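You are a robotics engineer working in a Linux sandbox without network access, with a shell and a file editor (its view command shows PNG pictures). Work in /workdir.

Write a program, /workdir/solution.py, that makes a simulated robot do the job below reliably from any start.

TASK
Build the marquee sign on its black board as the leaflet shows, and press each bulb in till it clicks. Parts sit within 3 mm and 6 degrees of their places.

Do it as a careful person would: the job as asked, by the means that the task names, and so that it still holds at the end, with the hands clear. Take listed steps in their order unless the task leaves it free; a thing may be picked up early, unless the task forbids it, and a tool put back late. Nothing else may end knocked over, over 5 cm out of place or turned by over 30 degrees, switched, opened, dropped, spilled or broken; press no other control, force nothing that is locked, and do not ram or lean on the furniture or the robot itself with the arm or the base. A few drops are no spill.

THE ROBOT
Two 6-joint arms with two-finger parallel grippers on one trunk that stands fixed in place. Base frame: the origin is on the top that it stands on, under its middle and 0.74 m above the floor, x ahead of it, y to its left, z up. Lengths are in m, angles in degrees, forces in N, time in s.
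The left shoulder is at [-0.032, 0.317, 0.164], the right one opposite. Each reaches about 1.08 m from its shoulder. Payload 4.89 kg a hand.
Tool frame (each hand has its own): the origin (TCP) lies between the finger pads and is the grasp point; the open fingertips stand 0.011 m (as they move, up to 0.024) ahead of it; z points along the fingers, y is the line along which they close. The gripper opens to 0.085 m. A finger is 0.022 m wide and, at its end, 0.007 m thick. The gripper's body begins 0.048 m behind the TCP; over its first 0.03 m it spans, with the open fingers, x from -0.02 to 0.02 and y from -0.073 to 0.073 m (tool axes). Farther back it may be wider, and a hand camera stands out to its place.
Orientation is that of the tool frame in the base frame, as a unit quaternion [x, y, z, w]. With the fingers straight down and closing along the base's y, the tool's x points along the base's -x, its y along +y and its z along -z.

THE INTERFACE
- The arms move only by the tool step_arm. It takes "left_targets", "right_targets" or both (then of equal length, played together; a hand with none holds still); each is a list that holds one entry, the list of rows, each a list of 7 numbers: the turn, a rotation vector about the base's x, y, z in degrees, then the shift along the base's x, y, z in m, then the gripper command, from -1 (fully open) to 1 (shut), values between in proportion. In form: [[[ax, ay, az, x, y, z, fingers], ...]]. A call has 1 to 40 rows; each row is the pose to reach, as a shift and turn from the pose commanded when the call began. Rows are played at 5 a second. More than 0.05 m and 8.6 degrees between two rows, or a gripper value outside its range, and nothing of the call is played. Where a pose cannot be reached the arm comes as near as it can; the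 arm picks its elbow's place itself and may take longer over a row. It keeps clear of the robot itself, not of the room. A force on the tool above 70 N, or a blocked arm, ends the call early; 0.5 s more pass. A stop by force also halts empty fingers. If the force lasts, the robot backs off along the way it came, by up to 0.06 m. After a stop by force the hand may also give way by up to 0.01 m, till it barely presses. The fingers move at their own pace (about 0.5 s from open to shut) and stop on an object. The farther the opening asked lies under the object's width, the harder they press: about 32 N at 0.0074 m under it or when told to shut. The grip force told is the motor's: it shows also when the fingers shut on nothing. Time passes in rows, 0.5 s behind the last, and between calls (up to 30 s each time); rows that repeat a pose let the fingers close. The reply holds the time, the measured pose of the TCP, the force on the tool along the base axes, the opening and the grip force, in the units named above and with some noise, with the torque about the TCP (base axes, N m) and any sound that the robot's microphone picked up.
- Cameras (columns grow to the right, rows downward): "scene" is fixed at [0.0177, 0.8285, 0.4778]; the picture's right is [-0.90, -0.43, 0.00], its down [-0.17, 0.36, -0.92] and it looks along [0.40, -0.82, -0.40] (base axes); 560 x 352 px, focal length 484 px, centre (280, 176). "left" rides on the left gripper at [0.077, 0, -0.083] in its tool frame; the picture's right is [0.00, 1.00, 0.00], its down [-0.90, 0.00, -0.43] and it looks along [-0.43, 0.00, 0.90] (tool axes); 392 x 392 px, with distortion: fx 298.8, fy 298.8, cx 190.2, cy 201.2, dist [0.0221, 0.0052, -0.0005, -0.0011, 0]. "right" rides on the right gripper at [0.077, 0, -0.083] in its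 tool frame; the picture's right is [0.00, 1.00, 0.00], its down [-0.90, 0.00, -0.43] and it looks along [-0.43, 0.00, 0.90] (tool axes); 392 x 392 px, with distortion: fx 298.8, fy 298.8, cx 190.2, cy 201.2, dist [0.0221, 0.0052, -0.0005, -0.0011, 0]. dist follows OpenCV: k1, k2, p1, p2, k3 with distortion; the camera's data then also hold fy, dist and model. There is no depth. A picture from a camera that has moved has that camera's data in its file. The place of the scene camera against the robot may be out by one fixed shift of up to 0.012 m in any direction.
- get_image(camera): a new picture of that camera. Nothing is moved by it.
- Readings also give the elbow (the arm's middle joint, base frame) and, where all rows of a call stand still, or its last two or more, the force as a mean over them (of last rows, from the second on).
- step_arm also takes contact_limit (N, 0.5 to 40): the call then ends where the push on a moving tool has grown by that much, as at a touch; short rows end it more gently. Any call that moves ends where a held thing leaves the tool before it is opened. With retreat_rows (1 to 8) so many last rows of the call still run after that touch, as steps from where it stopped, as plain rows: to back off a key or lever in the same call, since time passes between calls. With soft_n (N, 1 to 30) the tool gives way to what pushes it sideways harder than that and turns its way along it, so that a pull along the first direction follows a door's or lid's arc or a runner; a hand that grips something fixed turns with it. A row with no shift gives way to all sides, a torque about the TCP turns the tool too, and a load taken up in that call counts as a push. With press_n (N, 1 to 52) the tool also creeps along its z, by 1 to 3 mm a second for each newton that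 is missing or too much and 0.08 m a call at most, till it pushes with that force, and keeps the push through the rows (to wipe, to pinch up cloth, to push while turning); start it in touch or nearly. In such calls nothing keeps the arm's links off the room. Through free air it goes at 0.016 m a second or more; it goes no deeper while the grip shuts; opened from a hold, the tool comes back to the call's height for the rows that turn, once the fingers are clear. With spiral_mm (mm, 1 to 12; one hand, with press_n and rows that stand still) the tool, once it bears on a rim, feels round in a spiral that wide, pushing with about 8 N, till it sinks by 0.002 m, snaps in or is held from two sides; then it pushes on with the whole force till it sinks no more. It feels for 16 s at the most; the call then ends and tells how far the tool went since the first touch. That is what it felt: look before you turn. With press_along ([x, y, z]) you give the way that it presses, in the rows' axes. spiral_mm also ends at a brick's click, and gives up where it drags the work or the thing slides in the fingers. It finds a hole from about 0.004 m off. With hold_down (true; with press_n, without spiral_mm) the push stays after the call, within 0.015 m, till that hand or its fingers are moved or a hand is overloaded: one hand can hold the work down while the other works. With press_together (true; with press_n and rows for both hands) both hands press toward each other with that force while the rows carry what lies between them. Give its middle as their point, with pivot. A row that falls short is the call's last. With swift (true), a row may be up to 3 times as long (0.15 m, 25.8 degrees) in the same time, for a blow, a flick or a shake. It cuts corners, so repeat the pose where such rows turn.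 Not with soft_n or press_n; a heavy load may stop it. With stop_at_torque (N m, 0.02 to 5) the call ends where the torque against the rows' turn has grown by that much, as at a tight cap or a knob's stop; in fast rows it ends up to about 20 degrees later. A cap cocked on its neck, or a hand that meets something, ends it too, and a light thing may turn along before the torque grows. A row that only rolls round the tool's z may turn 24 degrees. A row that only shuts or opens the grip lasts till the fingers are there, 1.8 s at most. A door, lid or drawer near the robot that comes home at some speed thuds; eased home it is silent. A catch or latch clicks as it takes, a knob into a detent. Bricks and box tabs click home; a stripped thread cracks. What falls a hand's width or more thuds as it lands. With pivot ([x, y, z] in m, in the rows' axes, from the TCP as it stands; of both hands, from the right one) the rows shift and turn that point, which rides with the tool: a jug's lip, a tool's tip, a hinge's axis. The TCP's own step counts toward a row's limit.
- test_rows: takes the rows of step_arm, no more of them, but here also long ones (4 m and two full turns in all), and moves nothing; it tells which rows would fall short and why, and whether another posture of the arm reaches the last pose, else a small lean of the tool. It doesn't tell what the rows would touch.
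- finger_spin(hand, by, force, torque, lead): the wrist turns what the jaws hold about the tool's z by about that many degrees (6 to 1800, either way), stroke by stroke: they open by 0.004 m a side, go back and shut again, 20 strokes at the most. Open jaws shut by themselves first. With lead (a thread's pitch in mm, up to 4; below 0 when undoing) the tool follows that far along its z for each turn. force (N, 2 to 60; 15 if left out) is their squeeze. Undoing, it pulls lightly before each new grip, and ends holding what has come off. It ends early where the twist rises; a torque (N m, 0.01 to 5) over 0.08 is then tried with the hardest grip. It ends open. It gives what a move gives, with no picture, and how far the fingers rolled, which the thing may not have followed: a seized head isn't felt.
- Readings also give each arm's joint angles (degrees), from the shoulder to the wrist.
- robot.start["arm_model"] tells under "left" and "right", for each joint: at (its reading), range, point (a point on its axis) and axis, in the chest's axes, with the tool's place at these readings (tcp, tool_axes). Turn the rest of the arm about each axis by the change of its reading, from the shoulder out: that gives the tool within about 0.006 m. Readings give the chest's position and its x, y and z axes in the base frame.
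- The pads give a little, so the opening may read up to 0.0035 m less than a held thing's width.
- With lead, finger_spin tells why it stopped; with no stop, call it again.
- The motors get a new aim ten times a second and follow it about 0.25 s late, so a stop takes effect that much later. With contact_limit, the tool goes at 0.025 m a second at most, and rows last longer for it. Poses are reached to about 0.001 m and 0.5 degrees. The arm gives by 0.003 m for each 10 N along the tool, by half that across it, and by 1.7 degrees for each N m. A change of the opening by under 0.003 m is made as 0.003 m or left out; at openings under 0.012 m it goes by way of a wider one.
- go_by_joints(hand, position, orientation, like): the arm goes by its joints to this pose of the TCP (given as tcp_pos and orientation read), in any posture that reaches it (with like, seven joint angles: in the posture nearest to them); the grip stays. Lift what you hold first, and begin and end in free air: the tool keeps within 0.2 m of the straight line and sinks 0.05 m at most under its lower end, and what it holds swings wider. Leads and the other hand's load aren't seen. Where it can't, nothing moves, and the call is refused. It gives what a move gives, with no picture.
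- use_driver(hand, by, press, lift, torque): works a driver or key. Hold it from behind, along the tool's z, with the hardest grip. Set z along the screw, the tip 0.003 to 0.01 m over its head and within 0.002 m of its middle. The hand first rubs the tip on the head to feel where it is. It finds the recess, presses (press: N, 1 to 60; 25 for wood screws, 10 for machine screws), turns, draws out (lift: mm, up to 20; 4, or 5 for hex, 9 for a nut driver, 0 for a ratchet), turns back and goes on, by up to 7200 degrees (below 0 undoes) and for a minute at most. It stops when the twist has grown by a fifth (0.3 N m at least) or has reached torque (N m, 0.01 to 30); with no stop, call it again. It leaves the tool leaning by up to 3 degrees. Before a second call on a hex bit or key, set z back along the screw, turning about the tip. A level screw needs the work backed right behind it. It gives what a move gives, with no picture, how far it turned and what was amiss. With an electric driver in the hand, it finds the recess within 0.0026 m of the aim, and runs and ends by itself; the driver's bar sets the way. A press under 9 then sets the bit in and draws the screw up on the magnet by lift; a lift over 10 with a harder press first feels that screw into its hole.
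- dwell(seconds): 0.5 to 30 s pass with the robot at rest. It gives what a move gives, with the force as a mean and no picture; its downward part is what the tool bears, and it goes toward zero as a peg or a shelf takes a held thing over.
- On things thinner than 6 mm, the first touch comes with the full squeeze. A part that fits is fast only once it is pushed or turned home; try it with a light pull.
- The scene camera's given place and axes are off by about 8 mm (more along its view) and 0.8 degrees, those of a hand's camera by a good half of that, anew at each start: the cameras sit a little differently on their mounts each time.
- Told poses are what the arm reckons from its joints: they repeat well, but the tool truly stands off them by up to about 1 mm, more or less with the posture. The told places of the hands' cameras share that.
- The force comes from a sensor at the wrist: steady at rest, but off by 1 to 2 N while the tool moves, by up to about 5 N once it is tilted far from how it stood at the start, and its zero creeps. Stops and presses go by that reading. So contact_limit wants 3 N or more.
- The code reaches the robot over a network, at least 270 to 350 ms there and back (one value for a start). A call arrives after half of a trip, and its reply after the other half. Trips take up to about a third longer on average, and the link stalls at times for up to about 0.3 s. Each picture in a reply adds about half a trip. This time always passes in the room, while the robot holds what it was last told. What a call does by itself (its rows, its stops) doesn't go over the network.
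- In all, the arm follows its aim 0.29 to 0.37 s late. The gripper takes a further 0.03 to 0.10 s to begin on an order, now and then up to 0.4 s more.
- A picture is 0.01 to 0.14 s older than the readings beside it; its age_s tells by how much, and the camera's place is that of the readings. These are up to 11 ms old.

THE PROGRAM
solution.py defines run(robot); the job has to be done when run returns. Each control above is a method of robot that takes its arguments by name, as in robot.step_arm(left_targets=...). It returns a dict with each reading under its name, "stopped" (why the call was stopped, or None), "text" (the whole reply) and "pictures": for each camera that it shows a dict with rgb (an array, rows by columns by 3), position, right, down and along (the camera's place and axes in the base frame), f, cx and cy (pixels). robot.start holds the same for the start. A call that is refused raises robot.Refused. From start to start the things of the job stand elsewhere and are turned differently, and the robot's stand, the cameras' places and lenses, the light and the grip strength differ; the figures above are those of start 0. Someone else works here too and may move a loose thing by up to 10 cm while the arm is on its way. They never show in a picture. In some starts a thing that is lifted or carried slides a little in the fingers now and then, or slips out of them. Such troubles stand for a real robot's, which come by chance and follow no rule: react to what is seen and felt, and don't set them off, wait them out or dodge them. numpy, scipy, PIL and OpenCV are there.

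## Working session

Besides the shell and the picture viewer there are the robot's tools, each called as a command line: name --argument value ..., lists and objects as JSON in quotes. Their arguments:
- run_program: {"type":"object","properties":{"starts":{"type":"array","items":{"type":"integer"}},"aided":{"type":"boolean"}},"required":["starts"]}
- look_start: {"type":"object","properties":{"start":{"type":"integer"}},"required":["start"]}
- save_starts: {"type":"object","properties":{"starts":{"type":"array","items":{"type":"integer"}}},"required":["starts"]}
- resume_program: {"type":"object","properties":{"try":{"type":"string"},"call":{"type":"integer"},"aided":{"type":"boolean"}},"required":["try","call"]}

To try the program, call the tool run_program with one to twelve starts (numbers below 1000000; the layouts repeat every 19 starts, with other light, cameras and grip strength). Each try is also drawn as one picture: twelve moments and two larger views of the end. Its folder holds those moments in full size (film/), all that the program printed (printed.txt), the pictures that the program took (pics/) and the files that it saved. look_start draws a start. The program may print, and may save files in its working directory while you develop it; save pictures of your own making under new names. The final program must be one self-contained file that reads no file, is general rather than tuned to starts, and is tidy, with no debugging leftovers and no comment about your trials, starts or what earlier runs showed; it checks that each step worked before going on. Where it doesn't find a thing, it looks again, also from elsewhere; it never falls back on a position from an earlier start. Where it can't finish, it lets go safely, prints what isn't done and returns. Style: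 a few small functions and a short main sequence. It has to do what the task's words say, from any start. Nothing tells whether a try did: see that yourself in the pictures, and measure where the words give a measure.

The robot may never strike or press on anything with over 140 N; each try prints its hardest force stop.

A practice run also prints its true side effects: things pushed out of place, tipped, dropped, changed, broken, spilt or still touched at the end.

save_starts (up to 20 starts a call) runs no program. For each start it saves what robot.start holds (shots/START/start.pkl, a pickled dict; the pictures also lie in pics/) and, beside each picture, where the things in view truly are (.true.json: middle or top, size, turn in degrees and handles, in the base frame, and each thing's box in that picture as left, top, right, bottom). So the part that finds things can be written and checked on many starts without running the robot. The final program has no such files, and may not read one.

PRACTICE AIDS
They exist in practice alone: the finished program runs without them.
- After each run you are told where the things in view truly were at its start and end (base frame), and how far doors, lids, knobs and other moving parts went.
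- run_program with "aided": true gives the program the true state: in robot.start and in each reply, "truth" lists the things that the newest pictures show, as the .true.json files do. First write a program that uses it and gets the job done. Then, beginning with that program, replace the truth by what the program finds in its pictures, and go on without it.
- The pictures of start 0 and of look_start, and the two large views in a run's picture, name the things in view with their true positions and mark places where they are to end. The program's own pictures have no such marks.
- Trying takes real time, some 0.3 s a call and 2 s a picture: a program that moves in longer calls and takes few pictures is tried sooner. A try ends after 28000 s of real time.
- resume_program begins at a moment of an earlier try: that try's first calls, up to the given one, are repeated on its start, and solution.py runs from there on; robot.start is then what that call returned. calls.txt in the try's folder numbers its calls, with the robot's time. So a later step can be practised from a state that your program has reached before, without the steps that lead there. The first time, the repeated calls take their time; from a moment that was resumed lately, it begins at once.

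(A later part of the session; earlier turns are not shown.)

```bash
cd /workdir; sed -n '/set_bulb 0/,$p' runs/013_start24/trace.txt | cut -c1-170 | head -24; echo; grep -v "bring\|track" runs/013_start29/trace.txt | cut -c1-150 | sed -n '/set_bulb 0/,$p' | head -120
```

```text
[86] set_bulb 0
[88]    track rack share 1.00 n 117 moved [ 0.   0.2 -0.4] [-0. -0. -0.]
[88] take bulb right ease 0.0053 w 0.0256 sp 0.012 at [ 0.2636 -0.2914  0.0359] [-0.1  0.   0. ] known 8
[90]    take bulb share 0.74 n 63 moved [ 0.1  0.3 -0.6] [-0.  0. -0.]
[95]    bring bulb share 0.79 n 55 moved [0.3 0.2 0. ] [-0.6  0.2  0. ]
[95]    bring board share 0.75 n 175 moved [0.2 0.7 0.1] [ 0.1  0.  -0.2]
[97]    bring bulb share 0.85 n 54 moved [-0.3 -0.1  0.2] [ 0.5 -0.2  0. ]
[97]    bring board share 0.72 n 156 moved [ 0.4 -0.2 -0.3] [ 0.1 -0.1 -0. ]
[99]    press 12  from 10.2 to 4.0 lateral [-0.   0.3] gap 0.0247 clicked False
[100]    stop:  | heard snap
[100]    press 19  from 4.0 to -0.6 lateral [-0.   0.3] gap 0.0247 clicked True
[100] let_go [0.3937 0.0083 0.0544] [-16.6  -1.    0.3] gap 0.0247
[102] set_bulb 1
[102] Trouble: no bulb is to be found where a hand can take it.
[102] recover 
[102] Trouble: there is no place to look from.
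[102] recover 
[102] Trouble: there is no place to look from.
[102] recover 
[102] Trouble: there is no place to look from.
[102] recover 
[102] Trouble: there is no place to look from.
[102] recover 
[102] Trouble: there is no place to look from.

[85] set_bulb 0
[87] take bulb left ease 0.0053 w 0.0256 sp 0.012 at [ 0.2639 -0.2924  0.036 ] [0. 0. 0.] known 11
[93]    take bulb share 0.88 n 63 moved [-0.1 -0.1 -0.4] [-0.1  0.2 -0. ]
[102]    press 12  from 9.8 to 3.7 lateral [-0.  -0.2] gap 0.0252 clicked False
[103]    stop:  | heard snap
[103]    press 19  from 3.7 to -0.7 lateral [ 0.3 -0.2] gap 0.0252 clicked True
[103] let_go [0.3969 0.2128 0.0543] [30.5 -0.5  0.1] gap 0.0252
[105] set_bulb 1
[107] take bulb left ease 0.0053 w 0.0256 sp 0.012 at [ 0.3799 -0.2922  0.036 ] [0. 0. 0.] known 10
[109]    take bulb share 0.94 n 63 moved [-0.  -0.3 -0.2] [-0.1  0.   0. ]
[120]    press 12  from 10.6 to 4.5 lateral [-0.3 -0.3] gap 0.0245 clicked False
[121]    press 19  from 4.5 to 3.5 lateral [-0.3 -0.6] gap 0.0245 clicked False
[122]    press 26  from 3.5 to 1.0 lateral [-0.4 -0.4] gap 0.0245 clicked False
[122] let_go [0.3029 0.2126 0.0562] [75.  -0.8 -0.2] gap 0.0245
[124] push_on_globe 1
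[127]    stop:  | heard snap
[127]    press 30  from 1.4 to -0.8 lateral [ 1.7 -0.6] gap 0.0 clicked True
[128] set_bulb 2
[130] take bulb left ease 0.0053 w 0.0256 sp 0.012 at [ 0.3219 -0.2341  0.036 ] [0.1 0.  0. ] known 9
[134]    take bulb share 0.89 n 63 moved [ 0.1 -0.2 -0.2] [-0.  -0.1 -0. ]
[143]    press 12  from 9.6 to 4.0 lateral [ 0.3 -0.1] gap 0.0248 clicked False
[144]    stop:  | heard snap
[144]    press 19  from 4.0 to -0.2 lateral [ 0.3 -0.4] gap 0.0248 clicked True
[144] let_go [0.3776 0.1457 0.0548] [120.4  -0.6  -0.3] gap 0.0248
[146] set_bulb 3
[148] take bulb left ease 0.0053 w 0.0256 sp 0.012 at [ 0.3799 -0.1761  0.036 ] [0. 0. 0.] known 8
[151]    take bulb share 0.88 n 63 moved [-0.  -0.1 -0.5] [-0.1  0.1  0. ]
[160]    press 12  from 9.8 to 4.3 lateral [ 0.1 -0.3] gap 0.0248 clicked False
[161]    stop:  | heard snap
[161]    press 19  from 4.3 to -0.2 lateral [ 0.4 -0.6] gap 0.0248 clicked True
[161] let_go [0.3236 0.1453 0.0549] [105.3  -0.5   0.1] gap 0.0248
[163] set_bulb 4
[165] take bulb right ease 0.0055 w 0.0256 sp 0.012 at [ 0.438  -0.2916  0.036 ] [0. 0. 0.] known 8
[167]    take bulb share 0.88 n 63 moved [ 0.1  0.1 -0.1] [ 0.1 -0.   0. ]
[177]    press 12  from 9.7 to 4.1 lateral [ 0.1 -0.2] gap 0.0252 clicked False
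[178]    stop:  | heard snap
[178]    press 19  from 4.1 to -0.2 lateral [0.6 0.1] gap 0.0252 clicked True
[178] let_go [0.3505 0.1046 0.0553] [29.6 -0.9  0.2] gap 0.0252
[180] set_bulb 5
[182] take bulb right ease 0.0054 w 0.0256 sp 0.012 at [ 0.3795 -0.2331  0.036 ] [-0.  0.  0.] known 7
[184]    take bulb share 0.87 n 63 moved [-0.2 -0.   0.1] [0.  0.2 0. ]
[193]    press 12  from 10.5 to 4.5 lateral [ 0.2 -0.3] gap 0.0248 clicked False
[194]    stop:  | heard snap
[194]    press 19  from 4.5 to -0.0 lateral [ 0.1 -0.2] gap 0.0248 clicked True
[194] let_go [0.3979 0.0702 0.0553] [104.7  -0.5  -0.1] gap 0.0248
[196] set_bulb 6
[198] take bulb right ease 0.0041 w 0.0256 sp 0.012 at [ 0.5195 -0.2594  0.0122] [-120.    82.     5.8] known 6
[201]    take bulb share 0.90 n 73 moved [-0.1 -1.  -0.1] [-0.2  0.2  0.7]
[210]    press 12  from 10.0 to 4.2 lateral [0.3 0.4] gap 0.0252 clicked False
[211]    stop:  | heard snap
[211]    press 19  from 4.2 to -0.3 lateral [0.1 0.4] gap 0.0252 clicked True
[211] let_go [0.3016 0.0707 0.055 ] [-104.9   -0.3   -0.2] gap 0.0252
[213] set_bulb 7
[215] take bulb right ease 0.0051 w 0.0250 sp 0.012 at [ 0.3063 -0.3748  0.0121] [ 0.  82.  -7.5] known 5
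[217]    take bulb share 0.64 n 71 moved [-0.   0.4 -0. ] [-0.1  0.   0.8]
[220] lay_down right
[222] let_go [ 0.4085 -0.2629  0.0294] [61.2 81.9  1.3] gap 0.0252
[226] take bulb right ease 0.0046 w 0.0256 sp 0.012 at [ 0.4064 -0.2611  0.0302] [60.  82.   0.9] known 5
[228]    take bulb share 0.84 n 73 moved [ 0.1  0.3 -0.2] [ 0.2 -0.1  0.1]
[237]    press 12  from 10.8 to 4.2 lateral [-0.2  0.9] gap 0.0252 clicked False
[238]    stop:  | heard snap
[238]    press 19  from 4.2 to -0.2 lateral [0.1 0.8] gap 0.0252 clicked True
[238] let_go [0.3491 0.038  0.0553] [90.1 -0.4 -0.3] gap 0.0252
[240] set_bulb 8
[242] take bulb right ease 0.0053 w 0.0250 sp 0.012 at [ 0.4643 -0.1142  0.0122] [60.  82.1  0. ] known 4
[244]    take bulb share 0.69 n 70 moved [0.2 0.1 0.1] [ 0.  -0.   0.1]
[247] lay_down right
[249] let_go [ 0.4093 -0.2633  0.0277] [58.9 82.2 -1.3] gap 0.0241
[253] take bulb right ease 0.0051 w 0.0250 sp 0.012 at [ 0.406  -0.2599  0.03  ] [ 40.   82.  -19.9] known 4
[255]    take bulb share 0.59 n 70 moved [0.  0.1 0. ] [-0.  0.  0.]
[258] lay_down right
[260] let_go [ 0.4092 -0.262   0.0286] [61.8 82.2  2.1] gap 0.0234
[264] take bulb right ease 0.0052 w 0.0250 sp 0.012 at [ 0.4051 -0.2593  0.0301] [80.  82.  17.7] known 4
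[266]    take bulb share 0.71 n 70 moved [-0.1  0.  -0. ] [ 0.1 -0.1  0.2]
[269] lay_down right
[271] let_go [ 0.4094 -0.2616  0.0288] [61.6 82.   1.8] gap 0.0245
[275] take bulb right ease 0.0045 w 0.0256 sp 0.012 at [ 0.4086 -0.2616  0.0301] [60.  82.   2.6] known 4
[277]    take bulb share 0.95 n 73 moved [ 0.2  0.3 -0.2] [ 0.1 -0.1  0.1]
[286]    press 12  from 9.0 to 4.5 lateral [ 0.5 -0.1] gap 0.0252 clicked False
[287]    stop:  | heard snap
[287]    press 19  from 4.5 to -0.3 lateral [ 0.4 -0.4] gap 0.0252 clicked True
[287] let_go [ 0.3494 -0.0062  0.0553] [89.7 -0.7 -0.2] gap 0.0252
[289] set_bulb 9
[291] take bulb right ease 0.0054 w 0.0420 sp 0.012 at [ 0.2914 -0.1284  0.0121] [-20.   82.    3.1] known 3
[293]    take bulb share 0.69 n 71 moved [-0.1 -0.1 -0.1] [ 0.1  0.1 -0.5]
[296] lay_down right
[298] let_go [ 0.4097 -0.2039  0.0302] [-30.4  81.8  -0.3] gap 0.0416
[302] take bulb right ease 0.0053 w 0.0250 sp 0.012 at [ 0.4086 -0.2041  0.0302] [-20.   82.    9.9] known 3
[304]    take bulb share 0.97 n 63 moved [-0.2 -0.5 -0.2] [-0.1 -0.2 -0.1]
[307] lay_down right
[309] let_go [ 0.4085 -0.2039  0.0286] [-26.7  81.9   3.3] gap 0.0248
[313] take bulb right ease 0.0052 w 0.0250 sp 0.012 at [ 0.4066 -0.2057  0.0301] [-20.  82.  15.] known 3
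[315]    take bulb share 0.97 n 63 moved [ 0.  -0.2 -0.2] [-0.2 -0.2  0.2]
[318] lay_down right
[320] let_go [ 0.4092 -0.2049  0.0298] [-29.3  82.    0.8] gap 0.0252
[324] take bulb right ease 0.0053 w 0.0250 sp 0.012 at [ 0.409  -0.2054  0.0302] [-40.   82.   -9.6] known 3
[326]    take bulb share 0.94 n 63 moved [-0.2 -0.   0.1] [0.  0.1 0. ]
[329] lay_down right
[331] let_go [ 0.4083 -0.2044  0.0299] [-28.8  82.    1. ] gap 0.0252
[335] take bulb right ease 0.0053 w 0.0250 sp 0.012 at [ 0.4082 -0.2037  0.0302] [-40.  82. -11.] known 3
[337]    take bulb share 0.90 n 63 moved [ 0.1 -0.2 -0.2] [-0.1 -0.2  0. ]
[340] lay_down right
[342] let_go [ 0.4089 -0.2042  0.0293] [-30.8  81.8  -0.6] gap 0.0252
[346] take bulb right ease 0.0053 w 0.0250 sp 0.012 at [ 0.4088 -0.2042  0.0302] [-40.   82.  -10.6] known 3
[348]    take bulb share 0.95 n 63 moved [ 0.  -0.  -0.1] [ 0.  -0.  -0.1]
[351] lay_down right
[353] let_go [ 0.4089 -0.2046  0.0303] [-29.8  81.7  -0.1] gap 0.0252
[357] take bulb right ease 0.0053 w 0.0250 sp 0.012 at [ 0.4091 -0.2044  0.0301] [-20.   82.    9.3] known 3
[359]    take bulb share 0.97 n 63 moved [-0.  -0.2 -0.1] [-0.  -0.1 -0. ]
[362] lay_down right
[364] let_go [ 0.4089 -0.205   0.0289] [-30.8  82.   -0.9] gap 0.0248
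[368] take bulb right ease 0.0053 w 0.0250 sp 0.012 at [ 0.4077 -0.2073  0.0301] [-40.   82.  -10.1] known 3
[370]    take bulb share 0.98 n 63 moved [-0.1 -0.1  0. ] [ 0.   0.  -0.1]
[373] lay_down right
[375] let_go [ 0.4087 -0.2044  0.0303] [-28.3  81.6   1.2] gap 0.0252
[379] take bulb right ease 0.0053 w 0.0250 sp 0.012 at [ 0.4089 -0.2039  0.0301] [-40.   82.  -10.8] known 3
[381]    take bulb share 0.94 n 63 moved [-0.1 -0.1 -0. ] [-0.  -0.1 -0.2]
[384] lay_down right
[386] let_go [ 0.4089 -0.2045  0.0302] [-29.3  82.    0.7] gap 0.0252
[390] take bulb right ease 0.0053 w 0.0250 sp 0.012 at [ 0.4092 -0.2039  0.0301] [-40.  82. -10.] known 3
```

```bash
cd /workdir; cat build.sh; wc -l parts/*.py; cat parts/a_geom.py parts/b_vision.py
```

```text
#!/bin/bash
cd /workdir
cat parts/a_geom.py parts/b_vision.py parts/c_arm.py parts/d_bench.py > lib.py
cat lib.py parts/${1:-e_job.py} parts/z_dev.py > solution.py
python3 -c "import ast;ast.parse(open('solution.py').read())" && wc -l solution.py
cat lib.py parts/e_job.py > tmp/job.py
  294 parts/a_geom.py
  204 parts/b_vision.py
  182 parts/c_arm.py
  236 parts/d_bench.py
  314 parts/e_job.py
    9 parts/e_test.py
   67 parts/z_dev.py
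 1306 total
"""Build the marquee sign: the three letters onto the board's posts, then a bulb into each post.

Lengths are in metres, poses are 4 x 4 matrices in the base frame.
"""
import contextlib
import copy
import itertools
from collections import namedtuple

import cv2
import numpy as np
from scipy.optimize import least_squares
from scipy.spatial.transform import Rotation


class Retry(Exception):
    """A step did not work; what it needs has to be looked at again."""


class GiveUp(Exception):
    """The job cannot be finished."""


# ---------------------------------------------------------------- poses

def frame(x=0.0, y=0.0, z=0.0, yaw=0.0, pitch=0.0):
    """The pose at x, y, z, turned about z and then about its own y (degrees)."""
    pose = np.eye(4)
    pose[:3, :3] = Rotation.from_euler("ZY", [yaw, pitch], degrees=True).as_matrix()
    pose[:3, 3] = x, y, z
    return pose


def offset(step):
    """The pose made of a shift and a rotation vector (radians)."""
    pose = frame(*step[:3])
    pose[:3, :3] = Rotation.from_rotvec(step[3:]).as_matrix()
    return pose


def put(pose, points):
    """Points of a pose's (or of several poses') own frame in the outer frame."""
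    return points @ np.swapaxes(pose[..., :3, :3], -1, -2) + pose[..., None, :3, 3]


def put_balls(poses, balls):
    """The same for balls, which are rows of x, y, z and radius."""
    points = put(poses, balls[:, :3])
    return np.concatenate([points, np.broadcast_to(balls[:, 3:], points.shape[:-1] + (1,))], -1)


def raised(pose, height):
    return frame(z=height) @ pose


def flattened(pose, height):
    """The level pose at that height which is nearest to a pose."""
    return frame(*pose[:2, 3], height, bearing(pose[:2, 0]))


def bearing(vector):
    return np.degrees(np.arctan2(vector[1], vector[0]))


def between(start, goal):
    """The shift and the rotation vector (degrees) from one pose to another, in base axes."""
    turn = Rotation.from_matrix(goal[:3, :3] @ start[:3, :3].T)
    return goal[:3, 3] - start[:3, 3], turn.as_rotvec(degrees=True)


def close_to(one, other, metres, degrees):
    shift, turn = between(one, other)
    return norm(shift) < metres and norm(turn) < degrees


def line(start, goal, metres=0.04, degrees=7.0):
    """Poses in small steps on the straight way to the goal."""
    shift, turn = between(start, goal)
    count = 1 + int(max(norm(shift) / metres, norm(turn) / degrees))
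    poses = np.array([offset([0, 0, 0, *np.radians(turn) * (k + 1) / count]) @ start for k in range(count)])
    poses[:, :3, 3] = start[:3, 3] + np.outer(np.arange(1, count + 1) / count, shift)
    return poses


def norm(vectors):
    return np.linalg.norm(vectors, axis=-1)


def unit(vectors):
    return vectors / (norm(vectors)[..., None] + 1e-12)


inverse = np.linalg.inv
UP = np.array([0.0, 0.0, 1.0])
DOWN = frame(pitch=180)


# ---------------------------------------------------------------- the parts

# Weights of red, green and blue that bring a colour out, and the share of the brightness it then has.
COLOURS = {
    "orange": ((1.0, -1.25, 0.0), 0.3),
    "purple": ((0.0, -1.0, 1.0), 0.45),
    "green": ((-0.556, 1.0, -0.444), 0.35),
    "wood": ((1.0, 0.0, -1.0), 0.25),
    "brass": ((0.0, 0.69, -1.0), 0.2),
    "white": ((0.33, 0.33, 0.33), None),
    "black": ((-0.33, -0.33, -0.33), None),
    "any": ((0.0, 0.0, 0.0), None),
}


class Shape:
    """A flat patch of one colour, made of rounded boxes (x, y, half length, half width, radius)."""

    def __init__(self, colour, solids, cuts=(), spacing=0.004):
        self.colour, self.solids, self.cuts = colour, solids, cuts
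        self.half = np.max([(abs(x) + hx, abs(y) + hy) for x, y, hx, hy, _ in solids], axis=0)
        self.edges = self.trace(spacing)

    def distance(self, points):
        """How far points lie outside the patch; negative inside."""
        def box(x, y, half_x, half_y, radius):
            out = np.abs(points[..., :2] - (x, y)) - (half_x - radius, half_y - radius)
            return norm(np.maximum(out, 0)) + np.minimum(out.max(-1), 0) - radius
        return np.max([np.min([box(*b) for b in self.solids], axis=0), *(-box(*b) for b in self.cuts)], axis=0)

    def trace(self, spacing, pixel=0.00025):
        """The outline as short segments that have the patch on their left."""
        xs, ys = (np.arange(-half - 0.001, half + 0.001, pixel) for half in self.half)
        inside = self.distance(np.dstack(np.meshgrid(xs, ys))) < pixel / 2
        edges = []
        for loop in cv2.findContours(inside.astype(np.uint8), cv2.RETR_LIST, cv2.CHAIN_APPROX_NONE)[0]:
            loop = np.c_[xs[loop[::-1, 0, 0]], ys[loop[::-1, 0, 1]], np.zeros(len(loop))]
            picks = np.linspace(0, len(loop), max(16, int(len(loop) * pixel / spacing)), endpoint=False)
            edges.append(loop[(picks.astype(int)[:, None] + (-3, 3)) % len(loop)])
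        return np.concatenate(edges)


def disc(x, y, radius):
    return x, y, radius, radius, radius


BOARD = 0.017           # thickness of the board
PLATE = 0.018           # thickness of the letters and of the bulbs' rack
POST = 0.020            # height of the posts over the board
GLOBE = 0.0128          # radius of a bulb's globe
COLLAR = 0.018          # from the globe's middle to the collar's underside
STEM = 0.030            # from the globe's middle to the stem's tip
LYING = 82              # tilt of a bulb that lies on its side
LOW = 0.012             # and the height of its globe's middle

# The letters in the leaflet's order, with their places along the board, their holes and outlines.
PLACES = {"orange": -0.11, "purple": 0.0, "green": 0.11}
B_HOLES = [(-0.0335, 0.047), (-0.0335, -0.047), (0.0335, 0.027), (0.0335, -0.027)]
O_HOLES = [(-0.0335, 0.0), (0.0, 0.0485), (0.0, -0.0485), (0.0335, 0.0)]
HOLES = {"orange": B_HOLES, "purple": O_HOLES, "green": O_HOLES}
B_OUTLINE = ([(-0.01375, 0, 0.03375, 0.0625, 0)] + [(0, y, 0.0475, 0.0375, 0.033) for y in (-0.025, 0.025)],
             [(0, y, 0.020, 0.0135, 0.0105) for y in (-0.0253, 0.0253)] + [disc(*h, 0.0087) for h in B_HOLES])
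O_OUTLINE = ([(0, 0, 0.0475, 0.0625, 0.044)],
             [(0, 0, 0.020, 0.0345, 0.019)] + [disc(*h, 0.0087) for h in O_HOLES])
POSTS = np.array([(PLACES[name] + x, y, POST) for name in PLACES for x, y in HOLES[name]])
RACK_HOLES = np.array([(x, y, 0.0) for x in (-0.087, -0.029, 0.029, 0.087) for y in (-0.058, 0.0, 0.058)])


class Part:
    """A flat part. Its frame lies in the middle of its top; it is searched for at the given height."""
    turns = range(0, 180, 3)      # at which it is searched for

    def __init__(self, name, height, patches, details):
        self.name, self.height, self.patches, self.details = name, height, patches, details
        self.play = np.array([0.01, 0.01, 5e-4, 1e-3, 1e-3, 0.1])
        self.pose = None

    def edges(self, eye):
        return [(shape.edges, shape.colour) for shape in self.details]

    def blocks(self):
        """The part as an obstacle: (pose of the top, half length, half width, radius) of each solid."""
        return [(self.pose @ frame(x, y), hx, hy, 0.0) for x, y, hx, hy, _ in self.patches[0].solids]


class Letter(Part):
    turns = range(0, 360, 4)
    slip = np.array([0.004, 0.004, 0.003, 0.08, 0.08, 0.08])      # its play in the fingers
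    balls = np.array([(x, y, -PLATE / 2, 0.015) for x in np.linspace(-0.038, 0.038, 5)
                      for y in np.linspace(-0.053, 0.053, 6)])

    def __init__(self, colour):
        self.round = HOLES[colour] is O_HOLES
        shape = Shape(colour, *(O_OUTLINE if self.round else B_OUTLINE))
        super().__init__(colour + " letter", 0.03, [shape], [shape])
        self.play = np.array([0.01, 0.01, 0.01, 0.2, 0.2, 0.1])
        self.homes = np.array([frame(PLACES[colour], 0, PLATE, yaw) for yaw in (0, 180)[:1 + self.round]])


class Board(Part):
    """The black board, known by the white line round it and by those posts that have no bulb yet."""

    def __init__(self):
        border = Shape("white", [(0, 0, 0.171, 0.081, 0)], [(0, 0, 0.169, 0.079, 0)], spacing=0.008)
        super().__init__("board", BOARD, [Shape("black", [(0, 0, 0.175, 0.085, 0.005)])], [border])
        self.rim = Shape("white", [disc(0, 0, 0.007)], [disc(0, 0, 0.0042)]).edges
        self.rim[norm(self.rim) < 0.005] -= 0.0006 * UP       # the bore's mouth is bevelled
        self.filled = []

    def edges(self, eye):
        return super().edges(eye) + [(self.rim + POSTS[post], "white")
                                     for post in range(len(POSTS)) if post not in self.filled]

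    def seat(self, post):
        """The pose of a bulb that is home in a post."""
        return self.pose @ frame(*POSTS[post] + COLLAR * UP)


class Rack(Part):
    """The wooden plate in and round which the bulbs stand and lie."""

    def __init__(self):
        slab = Shape("wood", [(0, 0, 0.12, 0.09, 0.006)])
        super().__init__("rack", PLATE, [slab], [slab])

    def edges(self, eye):
        """Its outline: at the foot of the sides that face the eye, else at their top."""
        edges = self.details[0].edges
        facing = np.cross(eye - edges[:, 0], edges[:, 1] - edges[:, 0])[:, 2] > 0
        return [(edges - PLATE * UP * facing[:, None, None], "wood")]


class Leaflet(Part):
    """The leaflet on its stand, which faces the robot, known by the coloured letters in its two last pictures."""
    turns = range(-45, 46, 3)

    def __init__(self):
        pictures = {"orange": ((0.034, 0.036), (0.027, -0.097)), "purple": ((0.031, 0.0), (0.027, -0.1365)),
                    "green": ((0.027, -0.035), (0.027, -0.176))}
        patches = [Shape(colour, [(x, y, 0.013, 0.017, 0.008) for x, y in at]) for colour, at in pictures.items()]
        super().__init__("leaflet", 0.041, patches, [])

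    def blocks(self):
        """The sloping sheet, and the wall behind its stand."""
        sheet = self.pose @ frame(z=-self.height, pitch=-55) @ frame(x=0.16)
        return [(sheet, 0.165, 0.21, 0.012), (frame(self.pose[0, 3] + 0.19, pitch=-90), 9.0, 9.0, 0.0)]


class Bulb:
    """A bulb. Its frame lies in the globe's middle, with z away from the stem."""
    name = "bulb"
    slip = np.array([0.0015, 0.002, 0.0015, 0.1, 0.01, 1e-4])
    balls = np.array([(0, 0, 0, GLOBE), (0, 0, -0.016, 0.0098), (0, 0, -0.023, 0.004), (0, 0, -0.027, 0.004)])
    outline = Shape("any", [disc(0, 0, GLOBE), (-0.014, 0, 0.004, 0.0094, 0), (-0.022, 0, 0.008, 0.0037, 0.0036)],
                    spacing=0.0005).edges[:, 0]       # of a lying one from above, with the stem toward -x

    def __init__(self, pose):
        self.pose = pose
        self.upright = pose[2, 2] > 0.8       # it stands in a hole, which hides its stem
        # A lying bulb's own x points down: it shifts along y and z and turns about x.
        self.play = np.array([0.004, 0.004, 3e-4, 0.01, 0.01, 1e-4] if self.upright
                             else [2e-4, 0.006, 0.006, 0.3, 0.01, 1e-4])

    def edges(self, eye):
        """The outlines of globe, collar and stem that show from the eye's place."""
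        sight = unit(eye)
        side = unit(np.cross(UP, sight + (1e-6, 0, 0)))
        front = np.cross(side, UP)

        def arc(centre, radius, second, first_angle, last_angle, count):
            angles = np.radians(np.linspace(first_angle, last_angle, count)[:, None, None] + [[-0.5], [0.5]]
                                * np.sign([last_angle - first_angle]))
            return centre + radius * (np.cos(angles) * side + np.sin(angles) * second)

        def flanks(radius, top, bottom):
            heights = np.linspace(top, bottom, 5)[:, None, None] + [[-1e-4], [1e-4]]
            right = heights * UP + radius * side
            return np.concatenate([right, (right - 2 * radius * side)[:, ::-1]])

        def unhidden(edges):
            point, way = edges[:, 0], unit(eye - edges[:, 0])
            ahead = np.maximum(-(point * way).sum(1, keepdims=True), 0)
            return edges[norm(point + ahead * way) > GLOBE - 3e-4]

        shrink = GLOBE / norm(eye)
        limb = arc(sight * GLOBE * shrink, GLOBE * np.sqrt(1 - shrink ** 2), np.cross(sight, side), 0, 351, 40)
        collar = np.concatenate([arc(-COLLAR * UP, 0.0094, front * np.sign(eye[2] + COLLAR), 155, 25, 12),
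                                 arc(-0.0106 * UP, 0.0073, front, 35, 145, 8), flanks(0.0094, -0.0143, -0.0175)])
        edges = [(limb[limb[:, 0, 2] > -0.009], "any"), (unhidden(collar), "brass")]
        if abs(sight[2]) < 0.5 and not self.upright:
            edges.append((flanks(0.0037, -0.0225, -0.0265), "any"))
        return edges

    def blocks(self):
        return [(frame(*ball[:3]), 0.0, 0.0, ball[3]) for ball in put_balls(self.pose, self.balls)]


# ---------------------------------------------------------------- seeing

class View:
    """One picture of a hand's camera, with the fingers masked out."""

    def __init__(self, picture, arm):
        self.arm, self.told = arm, np.eye(4)
        self.told[:3] = np.array([picture[key] for key in ("right", "down", "along", "position")]).T
        self.focal = np.array([picture["f"], picture.get("fy", picture["f"])])
        self.centre = np.array([picture["cx"], picture["cy"]])
        self.distortion = np.array(picture.get("dist", np.zeros(5)))
        rgb = cv2.GaussianBlur(picture["rgb"].astype(np.float32), (0, 0), 0.6)
        if arm.cast is None:
            arm.cast = colour_cast(rgb)
        self.rgb = rgb / arm.cast
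        self.light = np.percentile(self.rgb.mean(2), 80)
        self.clear = np.ones(rgb.shape[:2], np.float32)
        for finger in self.project(put(arm.pose, finger_rings(arm.gap))).round().astype(np.int32):
            for rings in zip(finger, finger[1:]):
                cv2.fillConvexPoly(self.clear, cv2.convexHull(np.concatenate(rings)), 0)
        self.clear = cv2.erode(self.clear, np.ones((7, 7)), borderType=cv2.BORDER_CONSTANT, borderValue=0)

    @property
    def pose(self):
        return self.told @ self.arm.mount

    def project(self, points, pose=None):
        """The pixels of points; far outside the picture for those behind or beside the camera."""
        pose = self.pose if pose is None else pose
        local = (points - pose[:3, 3]) @ pose[:3, :3]
        x, y = np.moveaxis(np.clip(local[..., :2] / np.maximum(local[..., 2:], 1e-6), -2, 2), -1, 0)
        k1, k2, p1, p2, k3 = self.distortion
        r2 = x * x + y * y
        gain = 1 + r2 * (k1 + r2 * (k2 + r2 * k3))
        return self.centre + self.focal * np.stack([x * gain + 2 * p1 * x * y + p2 * (r2 + 2 * x * x),
                                                    y * gain + p1 * (r2 + 2 * y * y) + 2 * p2 * x * y], -1)

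    def on_level(self, pixel, height):
        """The point at that height which shows at the pixel."""
        matrix = np.array([[self.focal[0], 0, self.centre[0]], [0, self.focal[1], self.centre[1]], [0, 0, 1]])
        ray = self.pose[:3, :3] @ [*cv2.undistortPoints(np.array([[pixel]]), matrix, self.distortion)[0, 0], 1]
        return self.pose[:3, 3] + ray * (height - self.pose[2, 3]) / ray[2]

    def without(self, balls):
        """This view with what lies in or behind the balls masked out."""
        view = copy.copy(self)
        view.clear = self.clear.copy()
        depths = (balls[:, :3] - self.pose[:3, 3]) @ self.pose[:3, 2]
        for (u, v), radius, depth in zip(self.project(balls[:, :3]), balls[:, 3], depths):
            if depth > 2 * radius:
                cv2.circle(view.clear, (int(u), int(v)), int(3 + 1.15 * self.focal[0] * radius / depth), 0, -1)
        return view

    def shows(self, points):
        return sample(self.clear, self.project(points)) > 0.99

    def tint(self, colour):
        """For each pixel, from -1 to 1, whether it has that colour."""
        brightness = self.rgb.mean(2)
        if colour == "black":
            return np.clip((0.52 - brightness / self.light) / 0.12, -1, 1)
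        weights, share = COLOURS[colour]
        return np.clip((self.rgb @ np.float32(weights) / (brightness + 0.05 * self.light) - share) / 0.1, -1, 1)


def sample(image, pixels):
    flat = pixels.reshape(-1, pixels.shape[-2], 2).astype(np.float32)
    return cv2.remap(image, flat, None, cv2.INTER_LINEAR).reshape(pixels.shape[:-1] + image.shape[2:])


def colour_cast(rgb):
    """The camera's tint of what is grey."""
    pixels = rgb[rgb.mean(2) > np.median(rgb)]
    shares = pixels / pixels.mean(1, keepdims=True)
    greyness = np.ptp(shares, axis=1)
    return np.median(shares[greyness < max(0.25, np.percentile(greyness, 30))], axis=0)


def match_edges(view, thing, pose, reach):
    """Search across each edge of a thing for the edge in the picture, up to reach pixels away.

    Gives the edges' middles (in the thing's frame), their normals and the pixels found, and how plain each is.
    """
    outlines = thing.edges((inverse(pose) @ view.pose)[:3, 3])
    edges = np.concatenate([edges for edges, _ in outlines])
    weights = np.concatenate([np.tile(COLOURS[colour][0], (len(edges), 1)) for edges, colour in outlines])
    ends = view.project(put(pose, edges))
    middles, normals = ends.mean(1), unit(ends[:, 1] - ends[:, 0])[:, ::-1] * (-1, 1)
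    steps = np.arange(-reach - 1, reach + 1.1, 0.5)
    profiles = sample(view.rgb, middles[:, None] + steps[:, None] * normals[:, None])
    drops, steps = profiles[:, :-2] - profiles[:, 2:], steps[1:-1]
    slopes = np.where(weights.any(1)[:, None], np.einsum("nsc,nc->ns", drops, weights), norm(drops) / 1.7)
    peaks = (slopes[:, 1:-1] >= slopes[:, :-2]) & (slopes[:, 1:-1] > slopes[:, 2:])
    best = 1 + np.argmax(peaks * slopes[:, 1:-1] * np.exp(-0.5 * (steps[1:-1] / reach) ** 2), axis=1)
    before, top, after = (slopes[np.arange(len(best)), best + k] for k in (-1, 0, 1))
    found = steps[best] + 0.25 * np.clip((after - before) / np.maximum(2 * top - before - after, 1e-6), -1, 1)
    contrast = peaks.any(1) * top / (profiles.mean((1, 2)) + 0.25 * view.light)
    shown = sample(view.clear, middles) > 0.99
    plain = np.clip((contrast - 0.015) / 0.03, 0, 1)
    return edges.mean(1)[shown], normals[shown], (middles + found[:, None] * normals)[shown], plain[shown]


Match = namedtuple("Match", "pose share count")


def fit(thing, start, views, play=None, reaches=(8, 5, 3, 2, 2)):
    """Move a thing from a rough pose until its edges lie on those in the views.

    The play is how far off the rough pose may be along and about the thing's own axes.
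    Gives the pose and, for the last view, the share of the edges in it that fit and their number.
    """
    play, state = thing.play if play is None else play, np.zeros(6)
    for reach in reaches:
        matches = [match_edges(view, thing, start @ offset(state * play), reach) for view in views]
        plain = np.concatenate([match[3] for match in matches])

        def misses(trial):
            pose = start @ offset(trial * play)
            return np.concatenate([((view.project(put(pose, points)) - pixels) * normals).sum(1)
                                   for view, (points, normals, pixels, _) in zip(views, matches)])

        slopes = np.array([misses(state + 0.01 * axis) - misses(state) for axis in np.eye(6)]).T / 0.01
        for _ in range(4):
            miss = misses(state)
            weighted = slopes.T * plain / (1 + (miss / (0.25 * reach)) ** 2) / (0.4 * reach) ** 2
            state = state - np.linalg.solve(weighted @ slopes + np.eye(6), weighted @ miss + state)
    count = len(matches[-1][3])
    fitting = (plain * (np.abs(misses(state)) < 0.9))[len(plain) - count:]
    return Match(start @ offset(state * play), fitting.sum() / max(count, 1), count)


def refit(thing, start, views, play, reaches):
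    """The same for a thing that is seldom further off than the play, but then much further."""
    near, far = fit(thing, start, views, play, reaches), fit(thing, start, views, 10 * play, reaches)
    return far if far.share > near.share + 0.1 else near


def locate(part, views, pixel=0.003, band=0.015):
    """Where a part's patches best match the views as seen from above: the score and the pose."""
    xs, ys = np.arange(-0.1, 0.85, pixel), np.arange(-0.75, 0.75, pixel)
    table = np.dstack([*np.meshgrid(xs, ys), np.full((len(ys), len(xs)), part.height)])
    pixels = [view.project(table) for view in views]
    seen = [sample(view.clear, at) for view, at in zip(views, pixels)]
    maps = [sum(sample(view.tint(shape.colour), at) * clear for view, at, clear in zip(views, pixels, seen))
            / np.maximum(sum(seen), 1) for shape in part.patches]
    size = int((max(norm(shape.half) for shape in part.patches) + band) / pixel)
    square = np.dstack(np.meshgrid(*[np.arange(-size, size + 1) * pixel] * 2))
    distances = [shape.distance(square) for shape in part.patches]
    inner = [(-band < d) & (d < 0) for d in distances]
    outer = [(0 < d) & (d < band) for d in distances]
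    stencils = [np.float32(i / i.sum() - o / o.sum()) / (2 * len(maps)) for i, o in zip(inner, outer)]
    peaks = []
    for yaw in part.turns:
        turn = cv2.getRotationMatrix2D((size, size), -yaw, 1)
        score = sum(cv2.filter2D(np.float32(tint), -1, cv2.warpAffine(stencil, turn, stencil.shape),
                                 borderType=cv2.BORDER_CONSTANT) for tint, stencil in zip(maps, stencils))
        _, top, _, (column, row) = cv2.minMaxLoc(score)
        peaks.append((top, frame(xs[column], ys[row], part.height, yaw)))
    return max(peaks, key=lambda peak: peak[0])


def recognise(part, views, play=None):
    """A part's pose from views that may show it anywhere, or None. Of two like turns, the last known counts."""
    score, rough = locate(part, views)
    if score < 0.28 or not part.details:
        return rough if score >= 0.28 else None
    view = max(views, key=lambda view: view.shows(put(rough, part.patches[0].edges[:, 0])).sum())
    matches = [fit(part, rough @ frame(yaw=yaw), [view], play, (24, 16, 12, 8, 5, 3, 2)[first:])
               for yaw in (0, 180) for first in (0, 1, 3)]
    last = np.zeros(3) if part.pose is None else part.pose[:3, 0]
    best = max(matches, key=lambda match: match.share + 0.04 * match.pose[:3, 0] @ last)
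    return best.pose if best.share * best.count > 0.55 * sum(len(edges) for edges, _ in part.edges(UP)) else None


def standing_bulbs(view, rack):
    """The bulbs that stand in the rack's holes."""
    wood, bulbs = view.tint("wood"), []
    for x, y, _ in RACK_HOLES:
        bulb = Bulb(rack @ frame(x, y, COLLAR))
        spots = put(bulb.pose, 0.008 * np.array([(1, 0, 0), (-1, 0, 0), (0, 1, 0), (0, -1, 0), (0, 0, 0)]))
        if view.shows(spots).all() and sample(wood, view.project(spots)).mean() < -0.2:
            pose, share, _ = fit(bulb, bulb.pose, [view], reaches=(4, 2, 2))
            if share > 0.5:
                bulbs.append(Bulb(pose))
    return bulbs


def collar_spots(view):
    """The pixels at the middles of brass patches."""
    red, green, _ = np.moveaxis(view.rgb, -1, 0)
    brass = (view.tint("brass") > 0) & (green > 0.6 * red) & (green < 0.97 * red) & (view.clear > 0)
    _, _, stats, middles = cv2.connectedComponentsWithStats(brass.astype(np.uint8))
    return middles[1:][stats[1:, cv2.CC_STAT_AREA] >= 8]


def lying_bulb(view, collar):
    """The lying bulb that best fits a collar at that point: its share of fitting edges and the bulb."""
    bulbs = [Bulb(frame(*collar, yaw, LYING) @ frame(z=0.015)) for yaw in range(0, 360, 20)]
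    bulbs.sort(key=lambda bulb: -fit(bulb, bulb.pose, [view], reaches=(3,))[1])
    pose, share, count = max((fit(bulb, bulb.pose, [view], reaches=(4, 3, 2, 2)) for bulb in bulbs[:3]),
                             key=lambda result: result[1])
    return share * min(count / 50, 1), Bulb(pose)
```

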